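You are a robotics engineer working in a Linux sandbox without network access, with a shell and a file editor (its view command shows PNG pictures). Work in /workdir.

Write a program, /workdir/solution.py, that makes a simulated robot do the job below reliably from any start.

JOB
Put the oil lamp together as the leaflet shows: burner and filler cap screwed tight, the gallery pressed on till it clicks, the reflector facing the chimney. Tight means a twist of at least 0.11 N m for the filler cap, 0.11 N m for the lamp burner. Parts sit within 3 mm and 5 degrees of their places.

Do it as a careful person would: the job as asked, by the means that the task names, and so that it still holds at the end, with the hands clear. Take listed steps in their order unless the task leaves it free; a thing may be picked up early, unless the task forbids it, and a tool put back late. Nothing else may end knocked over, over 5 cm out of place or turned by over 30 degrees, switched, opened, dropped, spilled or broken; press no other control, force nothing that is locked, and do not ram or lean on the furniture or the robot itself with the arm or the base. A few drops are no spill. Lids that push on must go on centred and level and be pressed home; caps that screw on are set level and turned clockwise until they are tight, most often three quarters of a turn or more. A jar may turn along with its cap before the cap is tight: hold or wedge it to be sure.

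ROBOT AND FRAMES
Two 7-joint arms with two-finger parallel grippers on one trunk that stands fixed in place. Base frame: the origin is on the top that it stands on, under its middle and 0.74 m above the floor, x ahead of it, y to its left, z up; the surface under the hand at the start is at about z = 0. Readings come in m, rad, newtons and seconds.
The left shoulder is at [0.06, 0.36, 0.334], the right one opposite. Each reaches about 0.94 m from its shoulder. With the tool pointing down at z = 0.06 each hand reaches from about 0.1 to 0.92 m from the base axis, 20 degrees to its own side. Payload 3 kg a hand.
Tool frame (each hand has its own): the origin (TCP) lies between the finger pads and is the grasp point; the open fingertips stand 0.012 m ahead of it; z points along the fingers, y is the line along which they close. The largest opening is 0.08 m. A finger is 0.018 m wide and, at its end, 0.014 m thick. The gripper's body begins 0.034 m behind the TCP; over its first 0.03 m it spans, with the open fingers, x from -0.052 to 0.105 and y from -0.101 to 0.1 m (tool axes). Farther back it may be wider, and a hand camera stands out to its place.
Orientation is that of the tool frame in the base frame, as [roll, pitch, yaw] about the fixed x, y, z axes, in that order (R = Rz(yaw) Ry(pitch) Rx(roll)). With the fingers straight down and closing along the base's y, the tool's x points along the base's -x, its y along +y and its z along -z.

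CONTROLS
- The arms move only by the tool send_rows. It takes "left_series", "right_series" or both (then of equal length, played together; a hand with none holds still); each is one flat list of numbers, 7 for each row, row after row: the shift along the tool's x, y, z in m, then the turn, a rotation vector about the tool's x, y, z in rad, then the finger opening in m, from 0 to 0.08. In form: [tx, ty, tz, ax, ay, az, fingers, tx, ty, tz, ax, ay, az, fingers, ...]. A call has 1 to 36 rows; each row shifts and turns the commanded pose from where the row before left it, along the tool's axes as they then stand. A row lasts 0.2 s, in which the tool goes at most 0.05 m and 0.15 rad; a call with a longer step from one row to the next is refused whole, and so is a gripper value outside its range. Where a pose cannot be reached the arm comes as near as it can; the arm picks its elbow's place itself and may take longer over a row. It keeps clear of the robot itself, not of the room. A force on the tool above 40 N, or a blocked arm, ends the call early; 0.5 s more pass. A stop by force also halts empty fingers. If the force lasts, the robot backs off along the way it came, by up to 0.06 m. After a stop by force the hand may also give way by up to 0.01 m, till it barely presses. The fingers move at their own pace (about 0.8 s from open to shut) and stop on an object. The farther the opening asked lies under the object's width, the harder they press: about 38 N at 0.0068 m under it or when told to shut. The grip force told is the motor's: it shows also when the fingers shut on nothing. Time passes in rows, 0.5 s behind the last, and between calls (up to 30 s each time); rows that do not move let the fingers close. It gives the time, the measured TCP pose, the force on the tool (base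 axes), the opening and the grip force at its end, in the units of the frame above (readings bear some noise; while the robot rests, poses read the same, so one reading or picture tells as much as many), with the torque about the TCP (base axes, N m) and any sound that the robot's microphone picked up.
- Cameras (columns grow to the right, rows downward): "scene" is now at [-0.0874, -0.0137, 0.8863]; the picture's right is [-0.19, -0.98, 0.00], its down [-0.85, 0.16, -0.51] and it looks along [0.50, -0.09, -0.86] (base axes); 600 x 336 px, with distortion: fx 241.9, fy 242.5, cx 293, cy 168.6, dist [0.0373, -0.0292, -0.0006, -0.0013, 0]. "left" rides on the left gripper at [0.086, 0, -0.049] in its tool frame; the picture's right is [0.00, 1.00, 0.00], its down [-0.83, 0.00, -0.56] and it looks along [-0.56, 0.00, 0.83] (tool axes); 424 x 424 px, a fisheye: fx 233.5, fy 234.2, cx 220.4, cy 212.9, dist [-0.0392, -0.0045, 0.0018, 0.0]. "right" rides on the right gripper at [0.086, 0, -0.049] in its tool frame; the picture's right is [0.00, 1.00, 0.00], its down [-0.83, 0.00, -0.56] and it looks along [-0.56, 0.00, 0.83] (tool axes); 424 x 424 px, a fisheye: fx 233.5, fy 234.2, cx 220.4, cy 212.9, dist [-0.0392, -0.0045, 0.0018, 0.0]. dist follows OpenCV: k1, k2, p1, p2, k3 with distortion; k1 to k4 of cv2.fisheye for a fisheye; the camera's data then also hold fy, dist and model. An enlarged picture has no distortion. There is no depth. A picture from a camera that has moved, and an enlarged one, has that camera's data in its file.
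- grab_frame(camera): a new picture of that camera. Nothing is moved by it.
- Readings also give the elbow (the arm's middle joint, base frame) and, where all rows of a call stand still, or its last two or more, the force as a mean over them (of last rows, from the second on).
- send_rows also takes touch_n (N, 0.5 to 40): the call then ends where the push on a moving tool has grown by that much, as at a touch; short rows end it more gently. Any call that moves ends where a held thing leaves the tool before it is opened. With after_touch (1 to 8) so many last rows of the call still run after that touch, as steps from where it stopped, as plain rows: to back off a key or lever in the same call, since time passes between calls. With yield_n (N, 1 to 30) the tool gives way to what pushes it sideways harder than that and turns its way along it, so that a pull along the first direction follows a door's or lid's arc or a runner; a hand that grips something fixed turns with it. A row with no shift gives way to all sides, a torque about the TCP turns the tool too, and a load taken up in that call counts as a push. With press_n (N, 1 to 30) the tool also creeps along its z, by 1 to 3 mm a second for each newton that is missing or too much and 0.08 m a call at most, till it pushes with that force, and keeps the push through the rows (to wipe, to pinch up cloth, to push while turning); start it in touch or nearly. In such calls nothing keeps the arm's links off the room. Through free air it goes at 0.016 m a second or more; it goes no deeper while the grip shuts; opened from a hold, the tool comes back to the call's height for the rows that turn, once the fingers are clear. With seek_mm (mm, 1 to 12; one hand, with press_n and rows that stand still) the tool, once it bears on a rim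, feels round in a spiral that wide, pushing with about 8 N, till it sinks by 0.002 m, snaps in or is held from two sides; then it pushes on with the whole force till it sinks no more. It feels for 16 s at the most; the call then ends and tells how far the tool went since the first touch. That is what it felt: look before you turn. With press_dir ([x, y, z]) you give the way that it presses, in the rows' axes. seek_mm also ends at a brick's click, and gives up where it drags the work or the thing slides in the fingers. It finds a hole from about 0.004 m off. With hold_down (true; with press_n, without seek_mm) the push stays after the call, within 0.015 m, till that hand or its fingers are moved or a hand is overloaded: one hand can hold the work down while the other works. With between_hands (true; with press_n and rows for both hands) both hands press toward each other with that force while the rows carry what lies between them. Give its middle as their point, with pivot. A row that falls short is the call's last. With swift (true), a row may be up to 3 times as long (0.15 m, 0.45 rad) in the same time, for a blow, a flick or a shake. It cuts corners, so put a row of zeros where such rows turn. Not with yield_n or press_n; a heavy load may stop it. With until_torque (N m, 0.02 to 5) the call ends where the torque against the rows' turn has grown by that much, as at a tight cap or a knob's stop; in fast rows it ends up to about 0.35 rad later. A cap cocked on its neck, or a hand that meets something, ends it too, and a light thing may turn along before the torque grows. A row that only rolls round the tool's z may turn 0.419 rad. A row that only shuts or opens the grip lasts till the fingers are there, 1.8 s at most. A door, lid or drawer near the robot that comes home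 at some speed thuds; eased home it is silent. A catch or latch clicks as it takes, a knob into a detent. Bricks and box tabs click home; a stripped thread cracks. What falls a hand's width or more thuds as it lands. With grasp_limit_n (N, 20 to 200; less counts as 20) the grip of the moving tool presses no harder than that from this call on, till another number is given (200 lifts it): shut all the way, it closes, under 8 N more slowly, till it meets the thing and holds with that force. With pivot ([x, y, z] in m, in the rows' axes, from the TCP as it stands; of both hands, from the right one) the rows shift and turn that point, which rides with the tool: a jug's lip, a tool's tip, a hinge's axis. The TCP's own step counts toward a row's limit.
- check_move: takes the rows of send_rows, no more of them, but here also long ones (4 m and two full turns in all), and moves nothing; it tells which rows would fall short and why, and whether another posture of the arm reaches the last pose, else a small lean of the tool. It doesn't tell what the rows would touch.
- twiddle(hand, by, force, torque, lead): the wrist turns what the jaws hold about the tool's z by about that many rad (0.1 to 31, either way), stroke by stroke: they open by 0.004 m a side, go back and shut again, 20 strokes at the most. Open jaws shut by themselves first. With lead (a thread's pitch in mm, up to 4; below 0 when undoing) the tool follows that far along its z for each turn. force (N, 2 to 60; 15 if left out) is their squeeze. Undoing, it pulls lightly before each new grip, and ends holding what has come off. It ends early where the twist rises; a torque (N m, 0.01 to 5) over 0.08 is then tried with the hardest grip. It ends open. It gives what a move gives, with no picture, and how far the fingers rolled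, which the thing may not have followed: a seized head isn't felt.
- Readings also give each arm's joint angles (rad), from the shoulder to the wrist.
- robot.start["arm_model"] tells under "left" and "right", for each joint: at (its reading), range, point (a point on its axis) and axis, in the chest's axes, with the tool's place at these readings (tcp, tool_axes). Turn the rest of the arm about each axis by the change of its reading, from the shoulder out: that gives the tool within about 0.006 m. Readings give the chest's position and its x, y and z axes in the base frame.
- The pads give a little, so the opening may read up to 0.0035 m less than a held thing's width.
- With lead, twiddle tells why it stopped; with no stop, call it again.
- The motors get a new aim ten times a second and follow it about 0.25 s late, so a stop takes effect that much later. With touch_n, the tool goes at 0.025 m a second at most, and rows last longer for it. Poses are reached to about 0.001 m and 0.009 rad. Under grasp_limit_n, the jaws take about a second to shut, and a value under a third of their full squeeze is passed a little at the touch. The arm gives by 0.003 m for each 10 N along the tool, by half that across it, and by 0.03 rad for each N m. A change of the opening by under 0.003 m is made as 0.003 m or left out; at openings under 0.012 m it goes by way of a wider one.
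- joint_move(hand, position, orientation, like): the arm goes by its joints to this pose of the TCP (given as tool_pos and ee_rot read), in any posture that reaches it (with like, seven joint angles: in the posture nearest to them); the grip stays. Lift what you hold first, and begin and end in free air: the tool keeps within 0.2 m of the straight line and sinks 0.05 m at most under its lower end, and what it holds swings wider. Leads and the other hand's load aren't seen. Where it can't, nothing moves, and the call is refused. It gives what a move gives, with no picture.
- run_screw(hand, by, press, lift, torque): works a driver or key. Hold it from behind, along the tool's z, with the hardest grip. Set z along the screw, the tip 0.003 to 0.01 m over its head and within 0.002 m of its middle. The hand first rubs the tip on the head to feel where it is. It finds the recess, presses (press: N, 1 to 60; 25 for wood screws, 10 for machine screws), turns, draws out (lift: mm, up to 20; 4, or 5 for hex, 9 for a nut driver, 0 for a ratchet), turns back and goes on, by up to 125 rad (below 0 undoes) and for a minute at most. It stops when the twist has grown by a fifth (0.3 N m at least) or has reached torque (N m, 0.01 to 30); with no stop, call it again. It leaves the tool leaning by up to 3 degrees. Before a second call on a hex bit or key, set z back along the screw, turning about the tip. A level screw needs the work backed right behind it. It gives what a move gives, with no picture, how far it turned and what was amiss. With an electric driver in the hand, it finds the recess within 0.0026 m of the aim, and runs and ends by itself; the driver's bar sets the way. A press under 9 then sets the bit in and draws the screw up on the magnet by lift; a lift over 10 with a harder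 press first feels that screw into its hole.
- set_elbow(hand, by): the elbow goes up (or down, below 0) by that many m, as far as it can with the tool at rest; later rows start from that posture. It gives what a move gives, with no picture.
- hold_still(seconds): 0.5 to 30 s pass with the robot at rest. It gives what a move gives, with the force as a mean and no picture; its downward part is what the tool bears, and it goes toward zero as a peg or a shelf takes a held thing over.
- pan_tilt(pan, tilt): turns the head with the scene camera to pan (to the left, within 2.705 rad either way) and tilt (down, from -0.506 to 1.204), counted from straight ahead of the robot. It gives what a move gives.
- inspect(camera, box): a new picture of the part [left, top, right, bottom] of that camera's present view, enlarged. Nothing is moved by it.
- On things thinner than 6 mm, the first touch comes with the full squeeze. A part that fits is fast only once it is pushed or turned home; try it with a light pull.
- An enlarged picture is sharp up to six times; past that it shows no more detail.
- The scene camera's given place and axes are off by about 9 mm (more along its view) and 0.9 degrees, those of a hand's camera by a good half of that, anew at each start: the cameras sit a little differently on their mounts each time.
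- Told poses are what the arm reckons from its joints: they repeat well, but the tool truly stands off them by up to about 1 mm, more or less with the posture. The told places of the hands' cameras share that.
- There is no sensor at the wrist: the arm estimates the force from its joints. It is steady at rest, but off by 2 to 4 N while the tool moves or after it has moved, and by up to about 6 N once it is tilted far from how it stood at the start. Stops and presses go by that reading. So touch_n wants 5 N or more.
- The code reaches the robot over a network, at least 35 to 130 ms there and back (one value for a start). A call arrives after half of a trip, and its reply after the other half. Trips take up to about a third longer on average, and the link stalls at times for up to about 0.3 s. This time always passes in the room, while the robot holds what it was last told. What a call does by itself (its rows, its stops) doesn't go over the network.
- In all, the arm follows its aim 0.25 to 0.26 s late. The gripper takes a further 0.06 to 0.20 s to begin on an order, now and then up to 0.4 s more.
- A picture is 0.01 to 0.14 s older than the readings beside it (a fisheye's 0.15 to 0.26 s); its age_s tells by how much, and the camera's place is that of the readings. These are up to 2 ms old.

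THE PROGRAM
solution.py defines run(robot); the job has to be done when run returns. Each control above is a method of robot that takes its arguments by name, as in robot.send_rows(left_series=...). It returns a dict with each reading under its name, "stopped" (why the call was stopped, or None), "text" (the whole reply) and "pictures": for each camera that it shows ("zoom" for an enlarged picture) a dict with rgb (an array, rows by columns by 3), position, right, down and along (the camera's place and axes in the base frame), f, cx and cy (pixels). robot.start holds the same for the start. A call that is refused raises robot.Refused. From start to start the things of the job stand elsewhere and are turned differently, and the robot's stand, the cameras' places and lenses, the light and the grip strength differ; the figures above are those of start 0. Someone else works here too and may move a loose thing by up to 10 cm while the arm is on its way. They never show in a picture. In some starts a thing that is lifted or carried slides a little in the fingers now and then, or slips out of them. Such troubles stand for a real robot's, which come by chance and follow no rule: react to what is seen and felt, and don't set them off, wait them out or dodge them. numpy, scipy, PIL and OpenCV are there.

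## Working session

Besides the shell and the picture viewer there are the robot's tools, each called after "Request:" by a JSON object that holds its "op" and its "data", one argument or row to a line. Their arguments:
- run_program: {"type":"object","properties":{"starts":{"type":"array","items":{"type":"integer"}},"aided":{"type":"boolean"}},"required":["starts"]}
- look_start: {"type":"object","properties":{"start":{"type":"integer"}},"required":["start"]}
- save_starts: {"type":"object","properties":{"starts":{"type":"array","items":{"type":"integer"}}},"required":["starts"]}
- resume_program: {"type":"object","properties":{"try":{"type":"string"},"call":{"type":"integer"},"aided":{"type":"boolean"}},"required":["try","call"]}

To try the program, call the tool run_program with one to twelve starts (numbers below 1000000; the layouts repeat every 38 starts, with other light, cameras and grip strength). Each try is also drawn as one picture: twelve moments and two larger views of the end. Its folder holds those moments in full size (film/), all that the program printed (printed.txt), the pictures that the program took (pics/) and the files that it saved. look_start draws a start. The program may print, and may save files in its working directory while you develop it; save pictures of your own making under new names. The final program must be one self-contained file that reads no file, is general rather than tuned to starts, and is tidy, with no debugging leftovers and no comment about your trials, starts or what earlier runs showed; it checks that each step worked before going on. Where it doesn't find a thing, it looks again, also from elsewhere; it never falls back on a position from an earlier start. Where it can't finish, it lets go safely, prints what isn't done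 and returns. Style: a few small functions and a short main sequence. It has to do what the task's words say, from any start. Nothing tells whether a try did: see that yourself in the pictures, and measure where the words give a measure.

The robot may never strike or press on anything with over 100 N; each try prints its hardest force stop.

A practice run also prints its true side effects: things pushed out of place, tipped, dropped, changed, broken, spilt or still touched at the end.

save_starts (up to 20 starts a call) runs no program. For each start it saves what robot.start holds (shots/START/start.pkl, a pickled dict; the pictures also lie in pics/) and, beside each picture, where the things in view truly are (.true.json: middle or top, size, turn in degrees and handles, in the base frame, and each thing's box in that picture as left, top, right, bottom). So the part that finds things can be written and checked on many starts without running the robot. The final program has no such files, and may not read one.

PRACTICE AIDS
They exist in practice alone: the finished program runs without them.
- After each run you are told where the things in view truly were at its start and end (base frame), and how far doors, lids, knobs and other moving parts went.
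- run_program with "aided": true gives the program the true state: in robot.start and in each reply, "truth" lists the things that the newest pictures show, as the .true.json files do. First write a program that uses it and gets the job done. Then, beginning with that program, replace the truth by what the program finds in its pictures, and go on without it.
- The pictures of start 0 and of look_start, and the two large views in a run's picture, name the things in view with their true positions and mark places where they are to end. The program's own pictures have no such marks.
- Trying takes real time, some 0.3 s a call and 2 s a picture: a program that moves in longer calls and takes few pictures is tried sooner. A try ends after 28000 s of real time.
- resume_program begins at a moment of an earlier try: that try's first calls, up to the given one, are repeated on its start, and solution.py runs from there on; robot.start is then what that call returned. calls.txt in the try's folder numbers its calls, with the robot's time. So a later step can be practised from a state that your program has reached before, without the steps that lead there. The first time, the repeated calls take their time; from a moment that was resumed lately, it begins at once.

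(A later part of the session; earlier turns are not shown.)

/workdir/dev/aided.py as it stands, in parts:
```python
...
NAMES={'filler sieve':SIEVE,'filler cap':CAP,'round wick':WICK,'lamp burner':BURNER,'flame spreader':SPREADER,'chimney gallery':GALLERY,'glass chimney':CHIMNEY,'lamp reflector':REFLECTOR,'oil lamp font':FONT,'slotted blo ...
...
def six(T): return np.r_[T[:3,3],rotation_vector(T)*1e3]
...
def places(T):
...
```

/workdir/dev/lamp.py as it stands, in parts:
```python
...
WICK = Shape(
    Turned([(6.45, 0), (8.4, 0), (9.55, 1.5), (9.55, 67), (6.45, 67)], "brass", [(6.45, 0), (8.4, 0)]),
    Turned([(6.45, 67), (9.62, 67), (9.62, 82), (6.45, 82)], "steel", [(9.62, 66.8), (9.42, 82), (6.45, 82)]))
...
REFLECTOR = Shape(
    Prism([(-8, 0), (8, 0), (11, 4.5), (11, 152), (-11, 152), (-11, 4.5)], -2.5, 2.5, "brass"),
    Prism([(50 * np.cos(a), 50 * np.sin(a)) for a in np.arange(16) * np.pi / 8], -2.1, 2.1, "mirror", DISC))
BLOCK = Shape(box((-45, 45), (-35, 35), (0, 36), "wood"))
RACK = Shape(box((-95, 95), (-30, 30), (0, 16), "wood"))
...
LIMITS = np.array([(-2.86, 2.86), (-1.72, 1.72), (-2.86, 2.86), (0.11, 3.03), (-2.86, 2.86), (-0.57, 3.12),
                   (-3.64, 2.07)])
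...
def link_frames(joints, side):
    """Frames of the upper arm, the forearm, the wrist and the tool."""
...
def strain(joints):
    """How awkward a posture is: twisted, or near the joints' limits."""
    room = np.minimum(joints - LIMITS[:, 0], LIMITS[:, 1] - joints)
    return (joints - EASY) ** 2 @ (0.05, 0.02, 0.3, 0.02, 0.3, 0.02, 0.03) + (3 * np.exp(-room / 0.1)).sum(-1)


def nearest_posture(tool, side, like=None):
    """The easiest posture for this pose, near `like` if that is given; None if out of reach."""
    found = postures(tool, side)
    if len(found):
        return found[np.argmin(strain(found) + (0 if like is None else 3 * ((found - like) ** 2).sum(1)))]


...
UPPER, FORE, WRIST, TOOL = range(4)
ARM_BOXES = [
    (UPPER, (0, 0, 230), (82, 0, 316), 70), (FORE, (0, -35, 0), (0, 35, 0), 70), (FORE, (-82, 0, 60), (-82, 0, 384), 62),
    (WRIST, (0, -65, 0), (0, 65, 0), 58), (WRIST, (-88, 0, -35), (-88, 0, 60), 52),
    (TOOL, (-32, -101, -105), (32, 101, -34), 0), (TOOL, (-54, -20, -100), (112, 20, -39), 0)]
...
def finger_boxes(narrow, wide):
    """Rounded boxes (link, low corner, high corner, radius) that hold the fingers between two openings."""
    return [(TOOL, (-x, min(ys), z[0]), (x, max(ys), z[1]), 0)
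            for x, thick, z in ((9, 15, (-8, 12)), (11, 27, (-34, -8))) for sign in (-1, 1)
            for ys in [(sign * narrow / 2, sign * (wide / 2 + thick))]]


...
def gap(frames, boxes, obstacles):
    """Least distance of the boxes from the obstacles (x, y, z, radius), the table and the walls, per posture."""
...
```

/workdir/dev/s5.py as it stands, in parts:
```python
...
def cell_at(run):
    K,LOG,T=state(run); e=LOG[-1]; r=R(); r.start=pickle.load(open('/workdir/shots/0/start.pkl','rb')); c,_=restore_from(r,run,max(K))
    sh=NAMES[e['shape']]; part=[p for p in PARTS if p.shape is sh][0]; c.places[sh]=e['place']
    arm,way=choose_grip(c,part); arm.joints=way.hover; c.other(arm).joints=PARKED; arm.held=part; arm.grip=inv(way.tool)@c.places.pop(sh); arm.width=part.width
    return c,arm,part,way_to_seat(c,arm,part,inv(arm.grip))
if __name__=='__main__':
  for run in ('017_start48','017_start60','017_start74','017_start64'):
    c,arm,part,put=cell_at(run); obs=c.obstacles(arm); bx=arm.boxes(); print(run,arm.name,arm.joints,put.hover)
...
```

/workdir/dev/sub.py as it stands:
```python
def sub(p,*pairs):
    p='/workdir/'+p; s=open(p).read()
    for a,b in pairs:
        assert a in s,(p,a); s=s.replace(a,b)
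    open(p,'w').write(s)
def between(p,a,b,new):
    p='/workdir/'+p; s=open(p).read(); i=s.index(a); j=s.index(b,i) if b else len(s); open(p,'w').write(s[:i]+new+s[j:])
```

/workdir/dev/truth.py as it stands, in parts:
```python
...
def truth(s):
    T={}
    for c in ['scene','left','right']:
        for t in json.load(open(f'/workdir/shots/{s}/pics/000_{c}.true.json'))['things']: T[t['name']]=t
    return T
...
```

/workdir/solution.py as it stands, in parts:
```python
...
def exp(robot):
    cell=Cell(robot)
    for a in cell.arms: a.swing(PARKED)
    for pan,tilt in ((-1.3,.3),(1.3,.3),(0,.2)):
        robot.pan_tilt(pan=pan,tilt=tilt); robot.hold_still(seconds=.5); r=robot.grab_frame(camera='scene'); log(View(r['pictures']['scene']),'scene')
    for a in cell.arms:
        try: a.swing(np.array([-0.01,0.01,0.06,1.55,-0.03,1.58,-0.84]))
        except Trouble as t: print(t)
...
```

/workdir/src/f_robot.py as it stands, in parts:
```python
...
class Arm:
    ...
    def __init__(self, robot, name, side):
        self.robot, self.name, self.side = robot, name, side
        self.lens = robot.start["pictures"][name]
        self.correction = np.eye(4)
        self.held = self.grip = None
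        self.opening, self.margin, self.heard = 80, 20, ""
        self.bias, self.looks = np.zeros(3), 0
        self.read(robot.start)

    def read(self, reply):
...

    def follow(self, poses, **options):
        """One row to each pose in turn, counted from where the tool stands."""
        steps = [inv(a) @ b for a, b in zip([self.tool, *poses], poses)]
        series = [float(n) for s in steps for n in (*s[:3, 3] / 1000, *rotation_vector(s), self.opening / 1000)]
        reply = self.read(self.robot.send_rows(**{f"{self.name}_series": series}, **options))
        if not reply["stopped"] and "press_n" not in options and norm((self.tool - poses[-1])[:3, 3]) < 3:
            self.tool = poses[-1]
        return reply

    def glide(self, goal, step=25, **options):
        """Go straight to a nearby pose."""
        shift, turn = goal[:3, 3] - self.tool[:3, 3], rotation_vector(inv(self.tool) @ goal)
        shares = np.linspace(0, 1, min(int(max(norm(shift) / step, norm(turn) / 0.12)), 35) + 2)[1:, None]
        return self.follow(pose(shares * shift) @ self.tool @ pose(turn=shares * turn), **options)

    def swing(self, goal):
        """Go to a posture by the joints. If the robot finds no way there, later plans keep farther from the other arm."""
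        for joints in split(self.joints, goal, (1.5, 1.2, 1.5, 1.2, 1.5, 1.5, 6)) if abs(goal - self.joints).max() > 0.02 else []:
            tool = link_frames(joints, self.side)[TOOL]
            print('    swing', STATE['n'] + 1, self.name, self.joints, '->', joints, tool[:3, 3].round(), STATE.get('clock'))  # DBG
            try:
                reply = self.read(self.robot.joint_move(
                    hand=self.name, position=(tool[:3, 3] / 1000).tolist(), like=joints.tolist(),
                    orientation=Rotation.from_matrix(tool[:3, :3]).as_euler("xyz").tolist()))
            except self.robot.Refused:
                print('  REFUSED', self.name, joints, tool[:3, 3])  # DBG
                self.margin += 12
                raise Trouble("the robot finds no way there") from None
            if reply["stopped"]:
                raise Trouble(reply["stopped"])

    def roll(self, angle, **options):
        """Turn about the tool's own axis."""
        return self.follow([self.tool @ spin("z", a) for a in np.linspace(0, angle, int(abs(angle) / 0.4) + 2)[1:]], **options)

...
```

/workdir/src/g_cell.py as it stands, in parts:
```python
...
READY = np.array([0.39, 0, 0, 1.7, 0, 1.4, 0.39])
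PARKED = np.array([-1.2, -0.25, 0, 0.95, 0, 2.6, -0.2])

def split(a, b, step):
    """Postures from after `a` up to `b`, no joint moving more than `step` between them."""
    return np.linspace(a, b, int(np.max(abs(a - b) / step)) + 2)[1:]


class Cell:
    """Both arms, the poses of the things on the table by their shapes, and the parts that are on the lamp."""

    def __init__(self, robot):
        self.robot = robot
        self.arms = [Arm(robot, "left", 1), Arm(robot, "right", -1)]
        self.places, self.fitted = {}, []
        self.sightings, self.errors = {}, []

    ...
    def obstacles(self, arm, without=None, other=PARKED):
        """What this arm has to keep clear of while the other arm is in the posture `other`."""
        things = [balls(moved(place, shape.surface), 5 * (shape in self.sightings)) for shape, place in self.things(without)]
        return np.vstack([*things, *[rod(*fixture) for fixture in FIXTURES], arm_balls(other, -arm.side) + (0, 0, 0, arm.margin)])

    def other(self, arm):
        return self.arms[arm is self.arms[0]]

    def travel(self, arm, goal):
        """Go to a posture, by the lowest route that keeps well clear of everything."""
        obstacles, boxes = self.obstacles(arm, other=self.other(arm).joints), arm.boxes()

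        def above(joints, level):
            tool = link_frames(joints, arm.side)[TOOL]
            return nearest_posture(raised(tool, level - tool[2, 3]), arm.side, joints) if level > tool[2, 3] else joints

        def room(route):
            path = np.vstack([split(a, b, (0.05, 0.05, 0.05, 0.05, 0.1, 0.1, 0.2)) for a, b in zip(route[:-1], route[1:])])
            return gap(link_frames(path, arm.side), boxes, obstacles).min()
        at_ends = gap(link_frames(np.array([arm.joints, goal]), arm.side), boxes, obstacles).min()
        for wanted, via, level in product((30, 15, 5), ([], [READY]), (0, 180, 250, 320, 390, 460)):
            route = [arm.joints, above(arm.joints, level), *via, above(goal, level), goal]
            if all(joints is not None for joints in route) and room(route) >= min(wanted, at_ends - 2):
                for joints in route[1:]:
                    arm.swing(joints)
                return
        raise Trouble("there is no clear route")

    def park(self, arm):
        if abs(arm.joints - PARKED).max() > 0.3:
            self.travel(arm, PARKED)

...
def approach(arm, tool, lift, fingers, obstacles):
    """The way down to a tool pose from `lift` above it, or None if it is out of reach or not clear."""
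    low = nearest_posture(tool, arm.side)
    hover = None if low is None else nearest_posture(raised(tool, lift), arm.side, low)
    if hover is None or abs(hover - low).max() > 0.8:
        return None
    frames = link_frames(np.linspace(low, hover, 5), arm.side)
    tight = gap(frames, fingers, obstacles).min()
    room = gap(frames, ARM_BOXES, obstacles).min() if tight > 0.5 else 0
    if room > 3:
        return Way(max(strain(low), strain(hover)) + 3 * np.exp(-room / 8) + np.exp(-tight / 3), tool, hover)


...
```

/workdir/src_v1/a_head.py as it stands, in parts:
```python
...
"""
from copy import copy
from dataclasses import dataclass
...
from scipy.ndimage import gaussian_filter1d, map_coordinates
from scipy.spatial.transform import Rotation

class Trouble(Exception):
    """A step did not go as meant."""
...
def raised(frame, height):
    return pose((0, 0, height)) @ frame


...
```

View /workdir/pics/a.png

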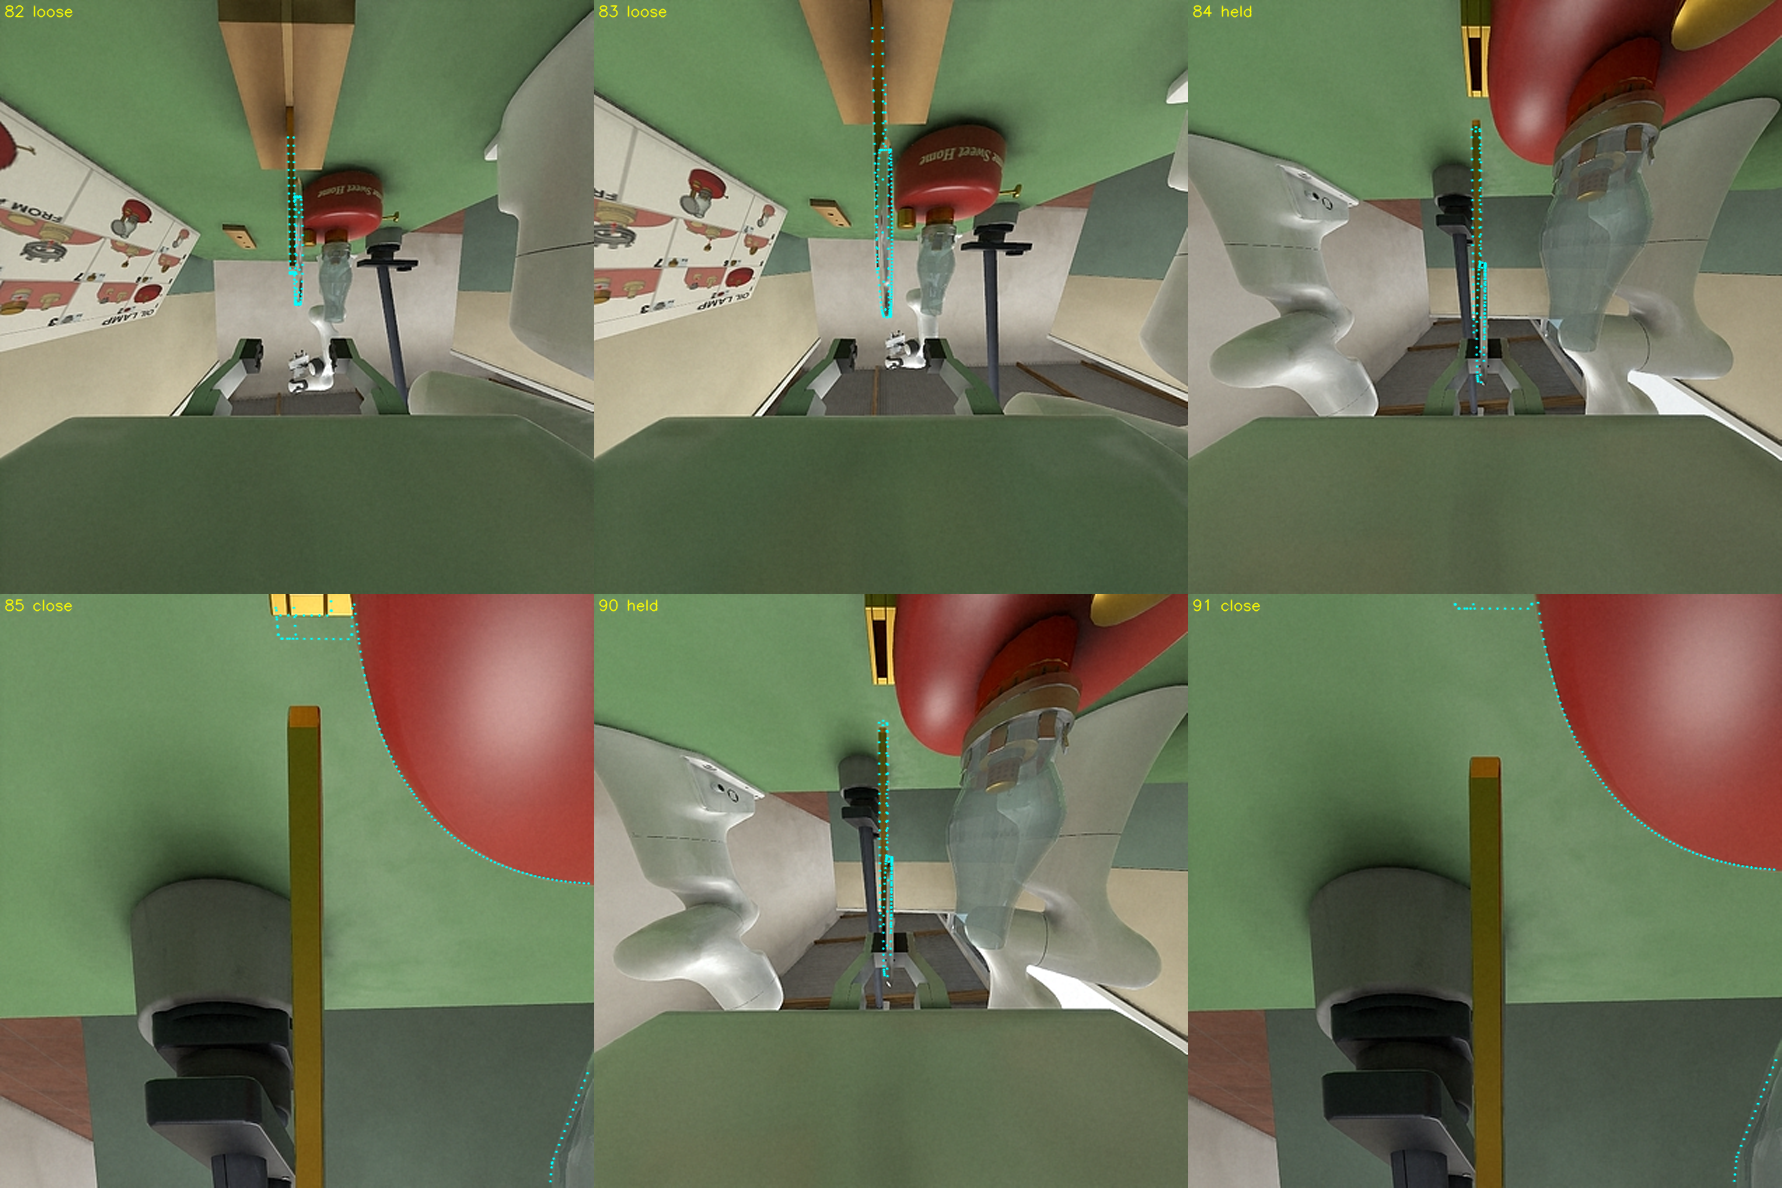

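```bash
cd /workdir; cat shots/0/pics/000_scene.true.json | head -c 5000; echo; cat runs/017_start38/printed.txt | tail -20; tail -5 runs/017_start38/calls.txt | cut -c1-300
```

```text
{"time_s": 0.0, "things": [{"name": "oil lamp font", "centre": [0.204, -0.143, 0.056], "size": [0.179, 0.174, 0.112], "yaw": -4.0, "tilt": 0, "foot_top_z": [0.0, 0.112], "box": [285, 192, 333, 239]}, {"name": "filler sieve", "centre": [0.33, 0.34, 0.011], "size": [0.022, 0.022, 0.022], "yaw": -90.0, "tilt": 0, "foot_top_z": [0.0, 0.022], "box": [171, 206, 179, 213]}, {"name": "round wick", "centre": [0.462, 0.148, 0.045], "size": [0.019, 0.019, 0.082], "yaw": -91.0, "tilt": 0, "foot_top_z": [0.004, 0.086], "box": [219, 160, 228, 174]}, {"name": "flame spreader", "centre": [0.298, 0.013, 0.014], "size": [0.018, 0.018, 0.028], "yaw": -99.0, "tilt": 0, "foot_top_z": [0.0, 0.028]}, {"name": "glass chimney", "centre": [0.333, -0.447, 0.075], "size": [0.07, 0.067, 0.15], "yaw": 83.0, "tilt": 0, "foot_top_z": [0.0, 0.15], "box": [367, 153, 392, 183]}, {"name": "lamp reflector", "centre": [0.311, -0.307, 0.097], "size": [0.1, 0.009, 0.185], "yaw": -85.0, "tilt": 1, "foot_top_z": [0.004, 0.189], "box": [336, 163, 363, 185]}, {"name": "filler cap", "centre": [0.41, -0.093, 0.013], "size": [0.032, 0.032, 0.026], "yaw": -134.0, "tilt": 0, "foot_top_z": [0.0, 0.026], "box": [282, 169, 289, 178]}, {"name": "lamp burner", "centre": [0.35, 0.045, 0.022], "size": [0.046, 0.046, 0.044], "yaw": -83.0, "tilt": 0, "foot_top_z": [0.0, 0.044], "box": [248, 186, 260, 199]}, {"name": "chimney gallery", "centre": [0.435, -0.236, 0.013], "size": [0.058, 0.058, 0.026], "yaw": 94.0, "tilt": 0, "foot_top_z": [0.0, 0.026], "box": [311, 156, 326, 170]}, {"name": "lamp parts rack", "centre": [0.461, 0.078, 0.008], "size":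 [0.19, 0.06, 0.016], "yaw": -91.0, "tilt": 0, "foot_top_z": [0.0, 0.016], "box": [220, 160, 267, 181]}, {"name": "lamp leaflet", "centre": [0.673, -0.159, 0.133], "size": [0.42, 0.193, 0.265], "yaw": -92.0, "tilt": 0, "foot_top_z": [0.0, 0.265], "box": [237, 64, 341, 146]}, {"name": "slotted block", "centre": [0.314, -0.306, 0.018], "size": [0.09, 0.07, 0.036], "yaw": -85.0, "tilt": 0, "foot_top_z": [0.0, 0.036], "box": [329, 176, 358, 198]}]}
  ! MOVED 56 filler sieve [0.33, 0.34, 0.011] [0.367, 0.389, 0.011] -90.0 -103.0
filler sieve: it is not where it was seen
reflector: it does not go in
reflector: it does not go in
reflector: it does not go in
reflector: it does not go in
    try: (fn or L.run)(Counter(robot))
lamp.Trouble: the reflector is not fitted
real 4517 cpu 84 calls 394
390 780.9 s send_rows
391 797.8 s send_rows
392 798.9 s send_rows
393 816.1 s send_rows
394 818.2 s send_rows
```

View /workdir/runs/017_start38/film.png

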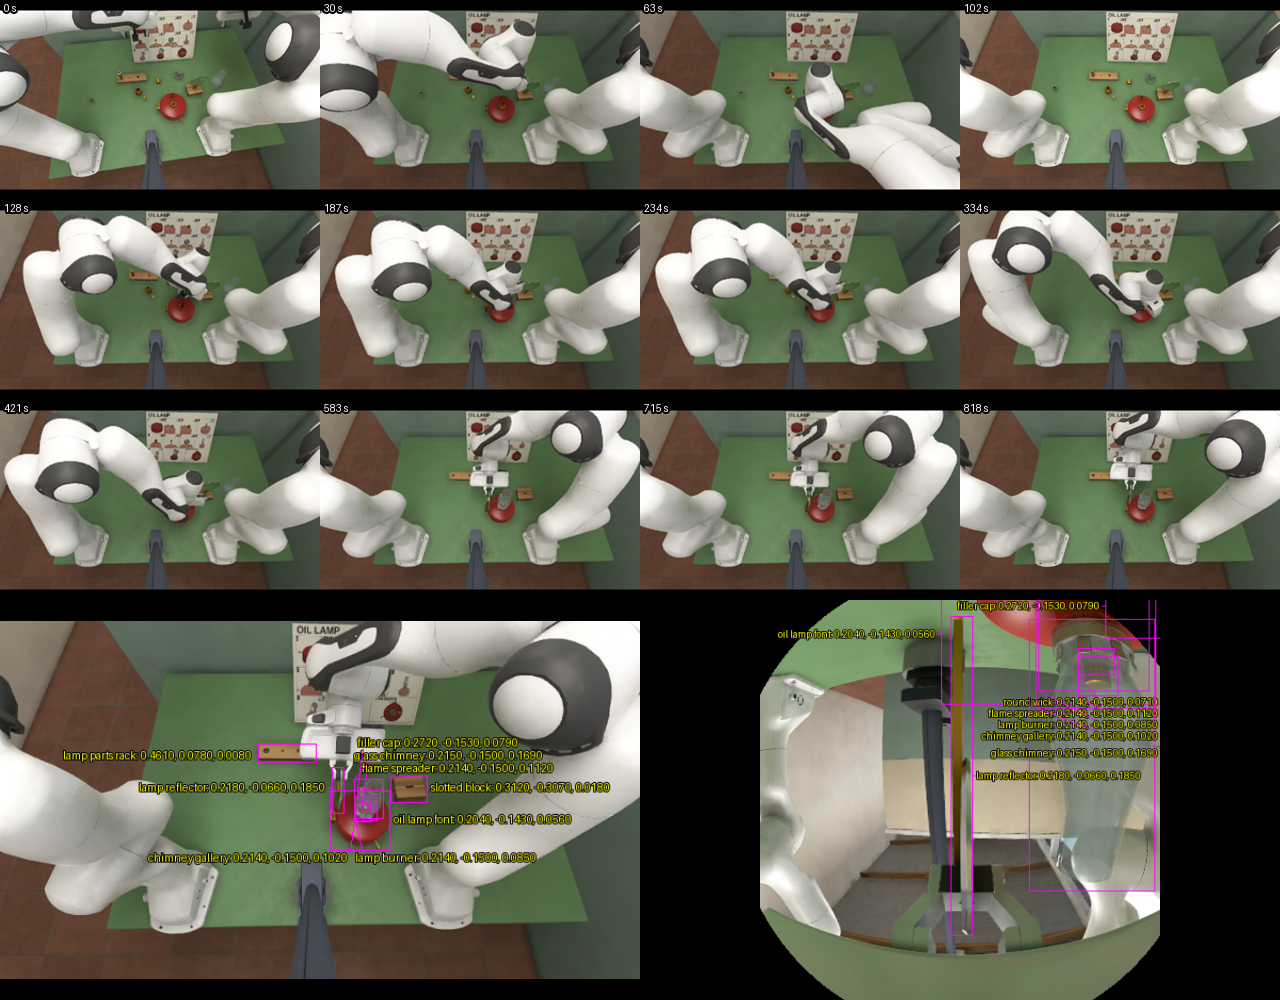

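```bash
cd /workdir/dev; df -h /workdir | tail -1; cat > q1.py <<'E'
import aided,truth
from aided import *
for s in range(38):
    T=truth.truth(s); W=places(T); d=inv(W[BLOCK])@W[REFLECTOR]; r=inv(W[RACK])@W[WICK]
    print(s,six(d).round(1)[[0,1,2,5]],T['lamp reflector']['tilt'],r[:3,3].round(), [ (n,t['tilt'],t['foot_top_z']) for n,t in T.items() if t['tilt']>2], [n for n in T if n not in NAMES])
E
python3 q1.py; cat ../runs/019_start64/printed.txt | cut -c1-700 | head -20; grep swing ../runs/017_start38/out.txt | head -5;  cat ../runs/018_start64/printed.txt | cut -c1-500 | head
```

```text
/dev/vda        252G  2.2G   79G   3% /
0 [ 0.7 -0.9  4.   0. ] 1 [-70.  -0.   4.] [] []
    try: (fn or L.run)(Counter(robot))
    for a in cell.arms: a.swing(PARKED)
lamp.Trouble: stopped (right hand): the force on the tool passed its limit at 40 N (the readings are from afte
real 40 cpu 0 calls 4
real 275 cpu 8 calls 30Traceback (most recent call last):
  File "/workdir/dev/q1.py", line 4, in <module>
    T=truth.truth(s); W=places(T); d=inv(W[BLOCK])@W[REFLECTOR]; r=inv(W[RACK])@W[WICK]
                                         ~^^^^^^^
KeyError: <lamp.Shape object at 0x7fe8d6acab50>
```

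```bash
cd /workdir/dev; cat > q1.py <<'E'
import aided,truth
from aided import *
for s in range(38):
    T=truth.truth(s); W=places(T)
    print(s,six(inv(W[BLOCK])@W[REFLECTOR]).round(1)[[0,1,2,5]] if BLOCK in W else None,T['lamp reflector']['tilt'],(inv(W[RACK])@W[WICK])[:3,3].round() if RACK in W else None, [ (n,t['tilt'],t['foot_top_z']) for n,t in T.items() if t['tilt']>2], [n for n in T if n not in NAMES],[n for n in NAMES if n not in T])
E
python3 q1.py; cat ../runs/019_start64/out.txt | cut -c1-600 | head -20;  cat ../runs/018_start64/out.txt | cut -c1-400 | head -30; cat ../solution.py
```

```text
0 [ 0.7 -0.9  4.   0. ] 1 [-70.  -0.   4.] [] [] []
1 None 1 [-70.   1.   4.] [] [] ['slotted block']
2 [-0.5 -0.9  4.  -0. ] 1 [-70.  -1.   4.] [] [] []
3 [ 0.3 -1.   4.  -0. ] 1 [-69.  -0.   4.] [] [] ['flame spreader']
4 [ 0.3 -1.4  4.   0. ] 1 [-70.  -1.   4.] [] [] []
5 [-0.7 -1.9  4.  -0. ] 1 [-70.   1.   4.] [] [] []
6 [ 0.2 -0.8  4.  -0. ] 1 None [] [] ['lamp parts rack']
7 [ 0.1 -1.4  4.  -0. ] 1 [-70.   0.   4.] [] [] []
8 None 1 [-70.   0.   4.] [] [] ['slotted block']
9 [-0. -1.  4. -0.] 1 [-70.   0.   4.] [] [] []
10 [ 0.7 -0.9  4.   0. ] 1 [-71.  -1.   4.] [] [] []
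11 [-0.1 -0.8  4.  -0. ] 1 None [] [] ['lamp parts rack']
12 [ 0.4 -0.9  4.   0. ] 1 [-70.   1.   4.] [] [] []
13 [ 0.1 -1.   4.  -0. ] 1 [-70.  -0.   4.] [] [] []
14 [-0.1 -1.   4.  -0. ] 1 [-70.  -0.   4.] [] [] []
15 [-0.6 -0.9  4.   0. ] 1 [-70.  -0.   4.] [] [] []
16 [ 0.4 -1.4  4.  -0. ] 1 [-70.   1.   4.] [] [] []
17 [-0.1 -1.   4.   0. ] 1 [-70.  -0.   4.] [] [] []
18 [-0. -1.  4.  0.] 1 [-69.   0.   4.] [] [] []
19 [-0.4 -0.6  4.  -0. ] 1 [-70.  -0.   4.] [] [] ['filler sieve']
20 [ 0.4 -0.6  4.   0. ] 1 [-70.  -1.   4.] [] [] []
21 [-0.3 -0.9  4.  -0. ] 1 [-70.  -1.   4.] [] [] []
22 [ 0.2 -1.   4.  -0. ] 1 [-70.   0.   4.] [] [] []
23 [-0.4 -0.9  4.   0. ] 1 [-70.  -0.   4.] [] [] ['flame spreader']
24 [-0.4 -0.9  4.   0. ] 1 [-71.  -0.   4.] [] [] ['filler sieve']
25 [ 0.1 -0.   4.   0. ] 1 [-69.   0.   4.] [] [] []
26 [ 0.1 -1.   4.   0. ] 1 [-70.  -1.   4.] [] [] []
27 [-0.1 -1.   4.  -0. ] 1 None [] [] ['lamp parts rack']
28 [-0. -1.  4.  0.] 1 [-70.  -1.   4.] [] [] []
29 [-0.1 -0.8  4.   0. ] 1 [-70.   1.   4.] [] [] []
30 [ 0.5 -0.9  4.   0. ] 1 [-70.  -1.   4.] [] [] []
31 [-0.1 -1.   4.  -0. ] 1 [-70.   0.   4.] [] [] []
32 [ 0.  -1.8  4.   0. ] 1 [-70.  -0.   4.] [] [] []
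33 [ 0.8 -1.7  4.   0. ] 1 [-70.  -0.   4.] [] [] []
34 [-0. -0.  4. -0.] 1 None [] [] ['lamp parts rack']
35 [ 0.3 -0.9  4.   0. ] 1 [-70.   0.   4.] [] [] []
36 [-0.4 -0.9  4.  -0. ] 1 [-69.   0.   4.] [] [] []
37 [-0.3 -1.8  4.   0. ] 1 [-71.  -0.   4.] [('filler sieve', 73, [-0.006, 0.025])] [] []
    swing 1 left [-0.23 -0.27 -0.01  2.48 -0.    0.93 -0.23] -> [-0.71 -0.24 -0.    1.82 -0.    1.56 -0.22] [422. 675. 532.] 0.0
    swing 2 left [-0.7  -0.24 -0.02  1.82 -0.    1.56 -0.22] -> [-1.2  -0.2   0.    1.15  0.    2.19 -0.2 ] [194. 706. 744.] 2.0
    swing 3 right [ 0.5   0.15  0.07  1.95 -0.01  1.05  0.57] -> [-0.35 -0.03  0.04  1.55 -0.01  1.62  0.19] [ 575. -529.  546.] 3.9
    swing 4 right [ 0.02 -0.03 -0.33  1.55 -0.01  1.62  0.19] -> [-1.2  -0.2   0.    1.15  0.    2.19 -0.2 ] [ 194. -706.  744.] 6.0
  ! 4 8.2 None stopped (right hand): the force on the tool passed its limit at 40 N ( [-0.79 -0.17 -0.12  1.29 -0.02  2.   -0.07] [ 315.1 -706.2  694.1] [0.9 1.3 0.4]
Traceback (most recent call last):
  File "/workdir/dev/aided.py", line 88, in main
    try: (fn or L.run)(Counter(robot))
         ~~~~~~~~~~~~~^^^^^^^^^^^^^^^^
  File "solution.py", line 6, in exp
    for a in cell.arms: a.swing(PARKED)
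                        ~~~~~~~^^^^^^^^
  File "/workdir/dev/lamp.py", line 648, in swing
    raise Trouble(reply["stopped"])
lamp.Trouble: stopped (right hand): the force on the tool passed its limit at 40 N (the readings are from after the stop); the commanded pose is now the measured one
    swing 1 left [-0.23 -0.27 -0.01  2.48 -0.    0.93 -0.23] -> [ 0.39 -0.27 -0.    2.14 -0.    1.27  0.39] [500. 180. 420.] 0.0
    swing 2 right [ 0.5   0.15  0.07  1.95 -0.01  1.05  0.57] -> [ 0.39 -0.27 -0.    2.14 -0.    1.27  0.39] [ 500. -180.  420.] 1.9
    swing 6 right [ 0.4  -0.27 -0.01  2.14  0.    1.27  0.39] -> [-0.4  -0.23 -0.01  1.64  0.    1.73  0.09] [ 483. -542.  597.] 3.4
    swing 7 right [-0.4  -0.23 -0.01  1.64  0.    1.73  0.09] -> [-1.2  -0.2   0.    1.15  0.    2.19 -0.2 ] [ 194. -706.  744.] 9.1
    swing 8 right [-1.13 -0.2  -0.05  1.16 -0.01  2.19 -0.19] -> [-1.2  -0.2   0.    1.15  0.    2.19 -0.2 ] [ 194. -706.  744.] 11.1
    swing 9 left [ 0.39 -0.27  0.    2.13 -0.    1.27  0.39] -> [ 1.63 -1.29 -0.89  2.9  -0.85  1.45 -2.74] [262. 181. 270.] 12.6
    swing 10 left [ 1.6  -1.26 -0.86  2.91 -0.82  1.41 -2.77] -> [ 1.63 -1.29 -0.89  2.9  -0.85  1.45 -2.74] [262. 181. 270.] 17.8
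    swing 13 left [ 1.6  -1.26 -0.86  2.91 -0.82  1.41 -2.77] -> [ 0.85 -1.09 -0.01  2.9  -0.04  1.26 -2.1 ] [233. 175. 343.] 19.6
    swing 14 left [ 0.86 -1.09 -0.02  2.9  -0.05  1.26 -2.09] -> [ 0.1  -0.93  0.85  2.89  0.74  1.1  -1.44] [254. 128. 240.] 23.5
    swing 15 left [ 0.14 -0.89  0.81  2.9   0.7   1.07 -1.4 ] -> [ 0.1  -0.93  0.85  2.89  0.74  1.1  -1.44] [254. 128. 240.] 25.6
    swing 18 left [ 0.15 -0.89  0.81  2.9   0.7   1.07 -1.4 ] -> [ 0.6  -0.76  0.29  2.89  0.24  1.   -1.06] [254. 128. 270.] 27.4
    swing 21 left [ 0.62 -0.75  0.28  2.89  0.23  0.99 -1.05] -> [ 0.03 -1.05  0.96  2.88  0.86  1.21  1.31] [242. 121. 240.] 31.4
cal [ 0.74  2.1   2.62  6.77 -2.53 -7.65] [ 200.76  166.87    0.      0.      0.   2723.61] [0.85, 0.86, 0.86, 0.8]
    swing 24 left [ 0.04 -1.03  0.95  2.88  0.85  1.2   1.32] -> [-0.58 -0.62  0.47  2.02  0.42  1.69  0.56] [439. 275. 552.] 37.9
    swing 25 left [-0.61 -0.62  0.49  2.01  0.44  1.7   0.55] -> [-1.2  -0.2   0.    1.15  0.    2.19 -0.2 ] [194. 706. 744.] 43.1
    swing 26 left [-1.14 -0.2  -0.04  1.15 -0.01  2.19 -0.19] -> [-1.2  -0.2   0.    1.15  0.    2.19 -0.2 ] [194. 706. 744.] 45.5
    swing 27 right [-1.13 -0.2  -0.05  1.16 -0.01  2.19 -0.19] -> [-0.01  0.01  0.06  1.55 -0.03  1.58 -0.84] [ 617. -340.  529.] 46.2
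  ! 27 47.7 None stopped (right hand): the force on the tool passed its limit at 40 N ( [-1.05 -0.19  0.01  1.21 -0.01  2.1  -0.26] [ 257.8 -703.5  725.3] [1.8 0.1 0.2]
stopped (right hand): the force on the tool passed its limit at 40 N (the readings are from after the stop); the commanded pose is now the measured one
import sys; sys.path.insert(0,'/workdir/dev')
import aided
from aided import *
def exp(robot):
    cell=Cell(robot)
    for a in cell.arms: a.swing(PARKED)
    for pan,tilt in ((-1.3,.3),(1.3,.3),(0,.2)):
        robot.pan_tilt(pan=pan,tilt=tilt); robot.hold_still(seconds=.5); r=robot.grab_frame(camera='scene'); log(View(r['pictures']['scene']),'scene')
    for a in cell.arms:
        try: a.swing(np.array([-0.01,0.01,0.06,1.55,-0.03,1.58,-0.84]))
        except Trouble as t: print(t)
def run(robot): aided.main(robot,exp)
```

```bash
cd /workdir/dev; cat > p1.py <<'E'
from sub import *
sub('src/a_head.py',("from scipy.spatial.transform","from scipy.sparse.csgraph import dijkstra\nfrom scipy.spatial.transform"))
between('src/f_robot.py','    def swing(self','    def roll(','''    def swing(self, goal, halvings=4):
        """Go to a posture by the joints, in shorter stages where the robot declines a long one."""
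        path = link_frames(np.linspace(self.joints, goal, 9), self.side)[TOOL]
        tips, tool, reply = path[:, :3, 3], path[-1], None
        bulge = norm(tips - np.linspace(tips[0], tips[-1], 9), axis=1).max()
        if bulge < 130 and tips[:, 2].min() > tips[[0, -1], 2].min() - 30:
            print('    swing', STATE['n'] + 1, self.name, self.joints, '->', goal, tool[:3, 3].round(), STATE.get('clock'))  # DBG
            with suppress(self.robot.Refused):
                reply = self.read(self.robot.joint_move(
                    hand=self.name, position=(tool[:3, 3] / 1000).tolist(), like=goal.tolist(),
                    orientation=Rotation.from_matrix(tool[:3, :3]).as_euler("xyz").tolist()))
            if reply is None: print('  REFUSED', self.name, goal, tool[:3, 3])  # DBG
        if reply is None and halvings and abs(goal - self.joints).max() > 0.3:
            self.swing((self.joints + goal) / 2, halvings - 1)
            return self.swing(goal, halvings - 1)
        reply = reply or self.glide(tool)
        if reply["stopped"] or norm((self.tool - tool)[:3, 3]) > 8:
            self.failures.append(goal)
            raise Trouble(reply["stopped"] or "the arm does not get there")

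''')
sub('src/a_head.py',("from copy import copy","from contextlib import suppress\nfrom copy import copy"))
sub('src/f_robot.py',('self.opening, self.margin, self.heard = 80, 20, ""','self.opening, self.heard, self.failures = 80, "", []'),
 ('''    def follow(self''','''    def doubt(self, joints):
        """What speaks against postures because the arm failed to reach ones like them."""
        return sum(4 * np.exp(-((joints - failed) ** 2).sum(-1)) for failed in self.failures)

    def follow(self'''))
between('src/g_cell.py','def split(','class Cell','''def stations(arm, goal):
    """Postures that a route may pass: its two ends, the same lifted, and a scatter between them and READY."""
    ends, random = [arm.joints, goal], np.random.default_rng(len(arm.failures))
    lifted = [nearest_posture(raised(link_frames(end, arm.side)[TOOL], height), arm.side, end)
              for end in ends for height in (50, 110, 180, 260)]
    scatter = random.dirichlet([0.5] * 3, 150) @ [*ends, READY] + random.normal(size=(150, 7)) * random.random((150, 1)) / 2
    inside = ((scatter > LIMITS[:, 0] + 0.1) & (scatter < LIMITS[:, 1] - 0.1)).all(1)
    return np.array([*ends, *[joints for joints in lifted if joints is not None], *scatter[inside]])


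def route(arm, goal, obstacles):
    """The stations on the shortest high and clear path. A link is checked only once it lies on the best path."""
    nodes, boxes = stations(arm, goal), arm.boxes()
    gaps = gap(link_frames(nodes, arm.side), boxes, obstacles)
    least = min(3, gaps[:2].min() - 2)
    nodes = np.vstack([nodes[:2], nodes[2:][gaps[2:] > least + 8]])
    tips = link_frames(nodes, arm.side)[TOOL, :, :3, 3]
    low, doubt = np.clip((260 - tips[:, 2]) / 150, 0, 1), arm.doubt(nodes) + strain(nodes) / 8
    strides = (abs(nodes[:, None] - nodes) / (1, 1, 1, 1, 2, 2, 4)).max(2)
    costs = 0.5 + strides + (low[:, None] + low) * norm(tips[:, None, :2] - tips[:, :2], axis=2) / 100 + doubt[:, None] + doubt
    checked = np.zeros(costs.shape, bool)
    for _ in range(1000):
        totals, onward = dijkstra(costs * np.where(checked, 1, 1.3), indices=1, return_predecessors=True)
        if totals[0] > 1e6:
            break
        path = [0]
        while path[-1] != 1:
            path.append(onward[path[-1]])
        unchecked = [(a, b) for a, b in zip(path, path[1:]) if not checked[a, b]]
        if not unchecked:
            print('    route', _, path, round(totals[0], 1), gaps[:2].round())  # DBG
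            return nodes[path[1:]]
        a, b = unchecked[0]
        steps = np.linspace(nodes[a], nodes[b], int(strides[a, b] / 0.04) + 3)
        room = gap(link_frames(steps, arm.side), boxes, obstacles)
        costs[a, b] = costs[b, a] = costs[a, b] + 1e6 * (room.min() < least) + np.exp((8 - room.clip(0)) / 8).sum()
        checked[a, b] = checked[b, a] = True
    raise Trouble("there is no clear route")


''')
between('src/g_cell.py','    def travel(','    def park(','''    def travel(self, arm, goal):
        if abs(arm.joints - goal).max() > 0.02:
            for joints in route(arm, goal, self.obstacles(arm, other=self.other(arm).joints)):
                arm.swing(joints)

''')
sub('src/g_cell.py',("(0, 0, 0, arm.margin)","(0, 0, 0, 20)"),("np.exp(-tight / 3), tool, hover)","np.exp(-tight / 3) + arm.doubt(hover), tool, hover)"))
E
python3 p1.py; python3 build.py; cat > s6.py <<'E'
from s5 import *
print(link_frames(PARKED,-1)[:,:3,3].round(), gap(link_frames(PARKED[None],-1),ARM_BOXES+finger_boxes(80,80),np.zeros((1,4))))
def rep(c,arm,goal):
    t=time.time(); obs=c.obstacles(arm)
    try: r=route(arm,goal,obs)
    except Trouble as e: print(e,time.time()-t); return
    q=[arm.joints,*r]; print('  ',round(time.time()-t,1),[link_frames(x,arm.side)[TOOL,:3,3].round().tolist() for x in q],[gap(link_frames(np.linspace(a,b,40),arm.side),arm.boxes(),obs).min().round().item() for a,b in zip(q,q[1:])])
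for run in ('017_start48','017_start60','017_start74','017_start64'):
    c,arm,part,put=cell_at(run); print(run,arm.name,arm.joints,put.hover); rep(c,arm,put.hover); arm.held=None; rep(c,arm,PARKED); arm.joints=PARKED; rep(c,arm,put.hover)
E
python3 s6.py
```

```text
[[  60. -360.  334.]
 [  61. -362.  661.]
 [ 127. -533. 1007.]
 [ 147. -584.  789.]] [60.]
017_start48 right [ 0.   -0.42 -0.07  2.85  0.85  1.05 -2.31] [-0.41 -0.98  1.17  2.62 -2.46 -0.52 -2.78]
    route 227 [0, np.int32(81), np.int32(1)] 6.0 [28. 24.]
   18.1 [[376.0, -274.0, 229.0], [421.0, -264.0, 679.0], [314.0, -128.0, 252.0]] [28.0, 10.0]
    route 2 [0, np.int32(5), np.int32(1)] 3.2 [60. 60.]
   0.6 [[376.0, -274.0, 229.0], [376.0, -274.0, 489.0], [147.0, -584.0, 789.0]] [60.0, 60.0]
    route 1 [0, np.int32(1)] 3.6 [60. 24.]
   0.6 [[147.0, -584.0, 789.0], [314.0, -128.0, 252.0]] [24.0]
017_start60 right [-1.75  0.55  1.42  2.8  -2.11 -0.42  0.6 ] [ 0.44  0.61  0.29  1.48  0.31  1.83 -2.58]
    route 245 [0, np.int32(2), np.int32(30), np.int32(42), np.int32(1)] 9.4 [28. 32.]
   42.2 [[366.0, -226.0, 224.0], [366.0, -226.0, 274.0], [600.0, -413.0, 364.0], [589.0, -127.0, 553.0], [435.0, 45.0, 248.0]] [28.0, 21.0, 36.0, 24.0]
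    route 3 [0, np.int32(36), np.int32(1)] 4.4 [60. 60.]
   0.8 [[366.0, -226.0, 224.0], [489.0, -201.0, 505.0], [147.0, -584.0, 789.0]] [42.0, 45.0]
    route 16 [0, np.int32(35), np.int32(1)] 3.7 [60. 44.]
   2.2 [[147.0, -584.0, 789.0], [434.0, 44.0, 357.0], [435.0, 45.0, 248.0]] [25.0, 44.0]
017_start74 left [ 0.9   0.89  0.44  1.19  0.28  1.18 -1.78] [ 0.98 -0.38 -0.    2.51  0.12  1.6  -2.96]
    route 62 [0, np.int32(2), np.int32(59), np.int32(1)] 4.5 [42. 36.]
   5.3 [[254.0, -366.0, 201.0], [254.0, -366.0, 251.0], [574.0, 1.0, 500.0], [200.0, 108.0, 303.0]] [23.0, 23.0, 36.0]
    route 16 [0, np.int32(102), np.int32(41), np.int32(1)] 4.9 [42. 60.]
   1.5 [[254.0, -366.0, 201.0], [351.0, -315.0, 267.0], [610.0, 87.0, 325.0], [147.0, 584.0, 789.0]] [42.0, 35.0, 31.0]
    route 1 [0, np.int32(1)] 2.8 [60. 60.]
   0.6 [[147.0, 584.0, 789.0], [200.0, 108.0, 303.0]] [60.0]
017_start64 right [1.1  1.22 0.22 0.8  0.37 1.69 0.79] [ 1.4   0.28  0.08  2.32 -1.66  0.59 -0.81]
    route 118 [0, np.int32(15), np.int32(46), np.int32(1)] 13.1 [ 9. 10.]
   9.0 [[200.0, 316.0, 89.0], [458.0, 194.0, 269.0], [419.0, 109.0, 252.0], [146.0, 188.0, 141.0]] [9.0, 60.0, 10.0]
    route 68 [0, np.int32(50), np.int32(52), np.int32(1)] 8.2 [ 9. 60.]
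   5.9 [[200.0, 316.0, 89.0], [414.0, 121.0, 286.0], [458.0, 37.0, 804.0], [147.0, -584.0, 789.0]] [9.0, 59.0, 60.0]
    route 39 [0, np.int32(92), np.int32(46), np.int32(1)] 8.9 [60. 10.]
   4.2 [[147.0, -584.0, 789.0], [269.0, 76.0, 488.0], [279.0, 172.0, 170.0], [146.0, 188.0, 141.0]] [60.0, 45.0, 10.0]
```

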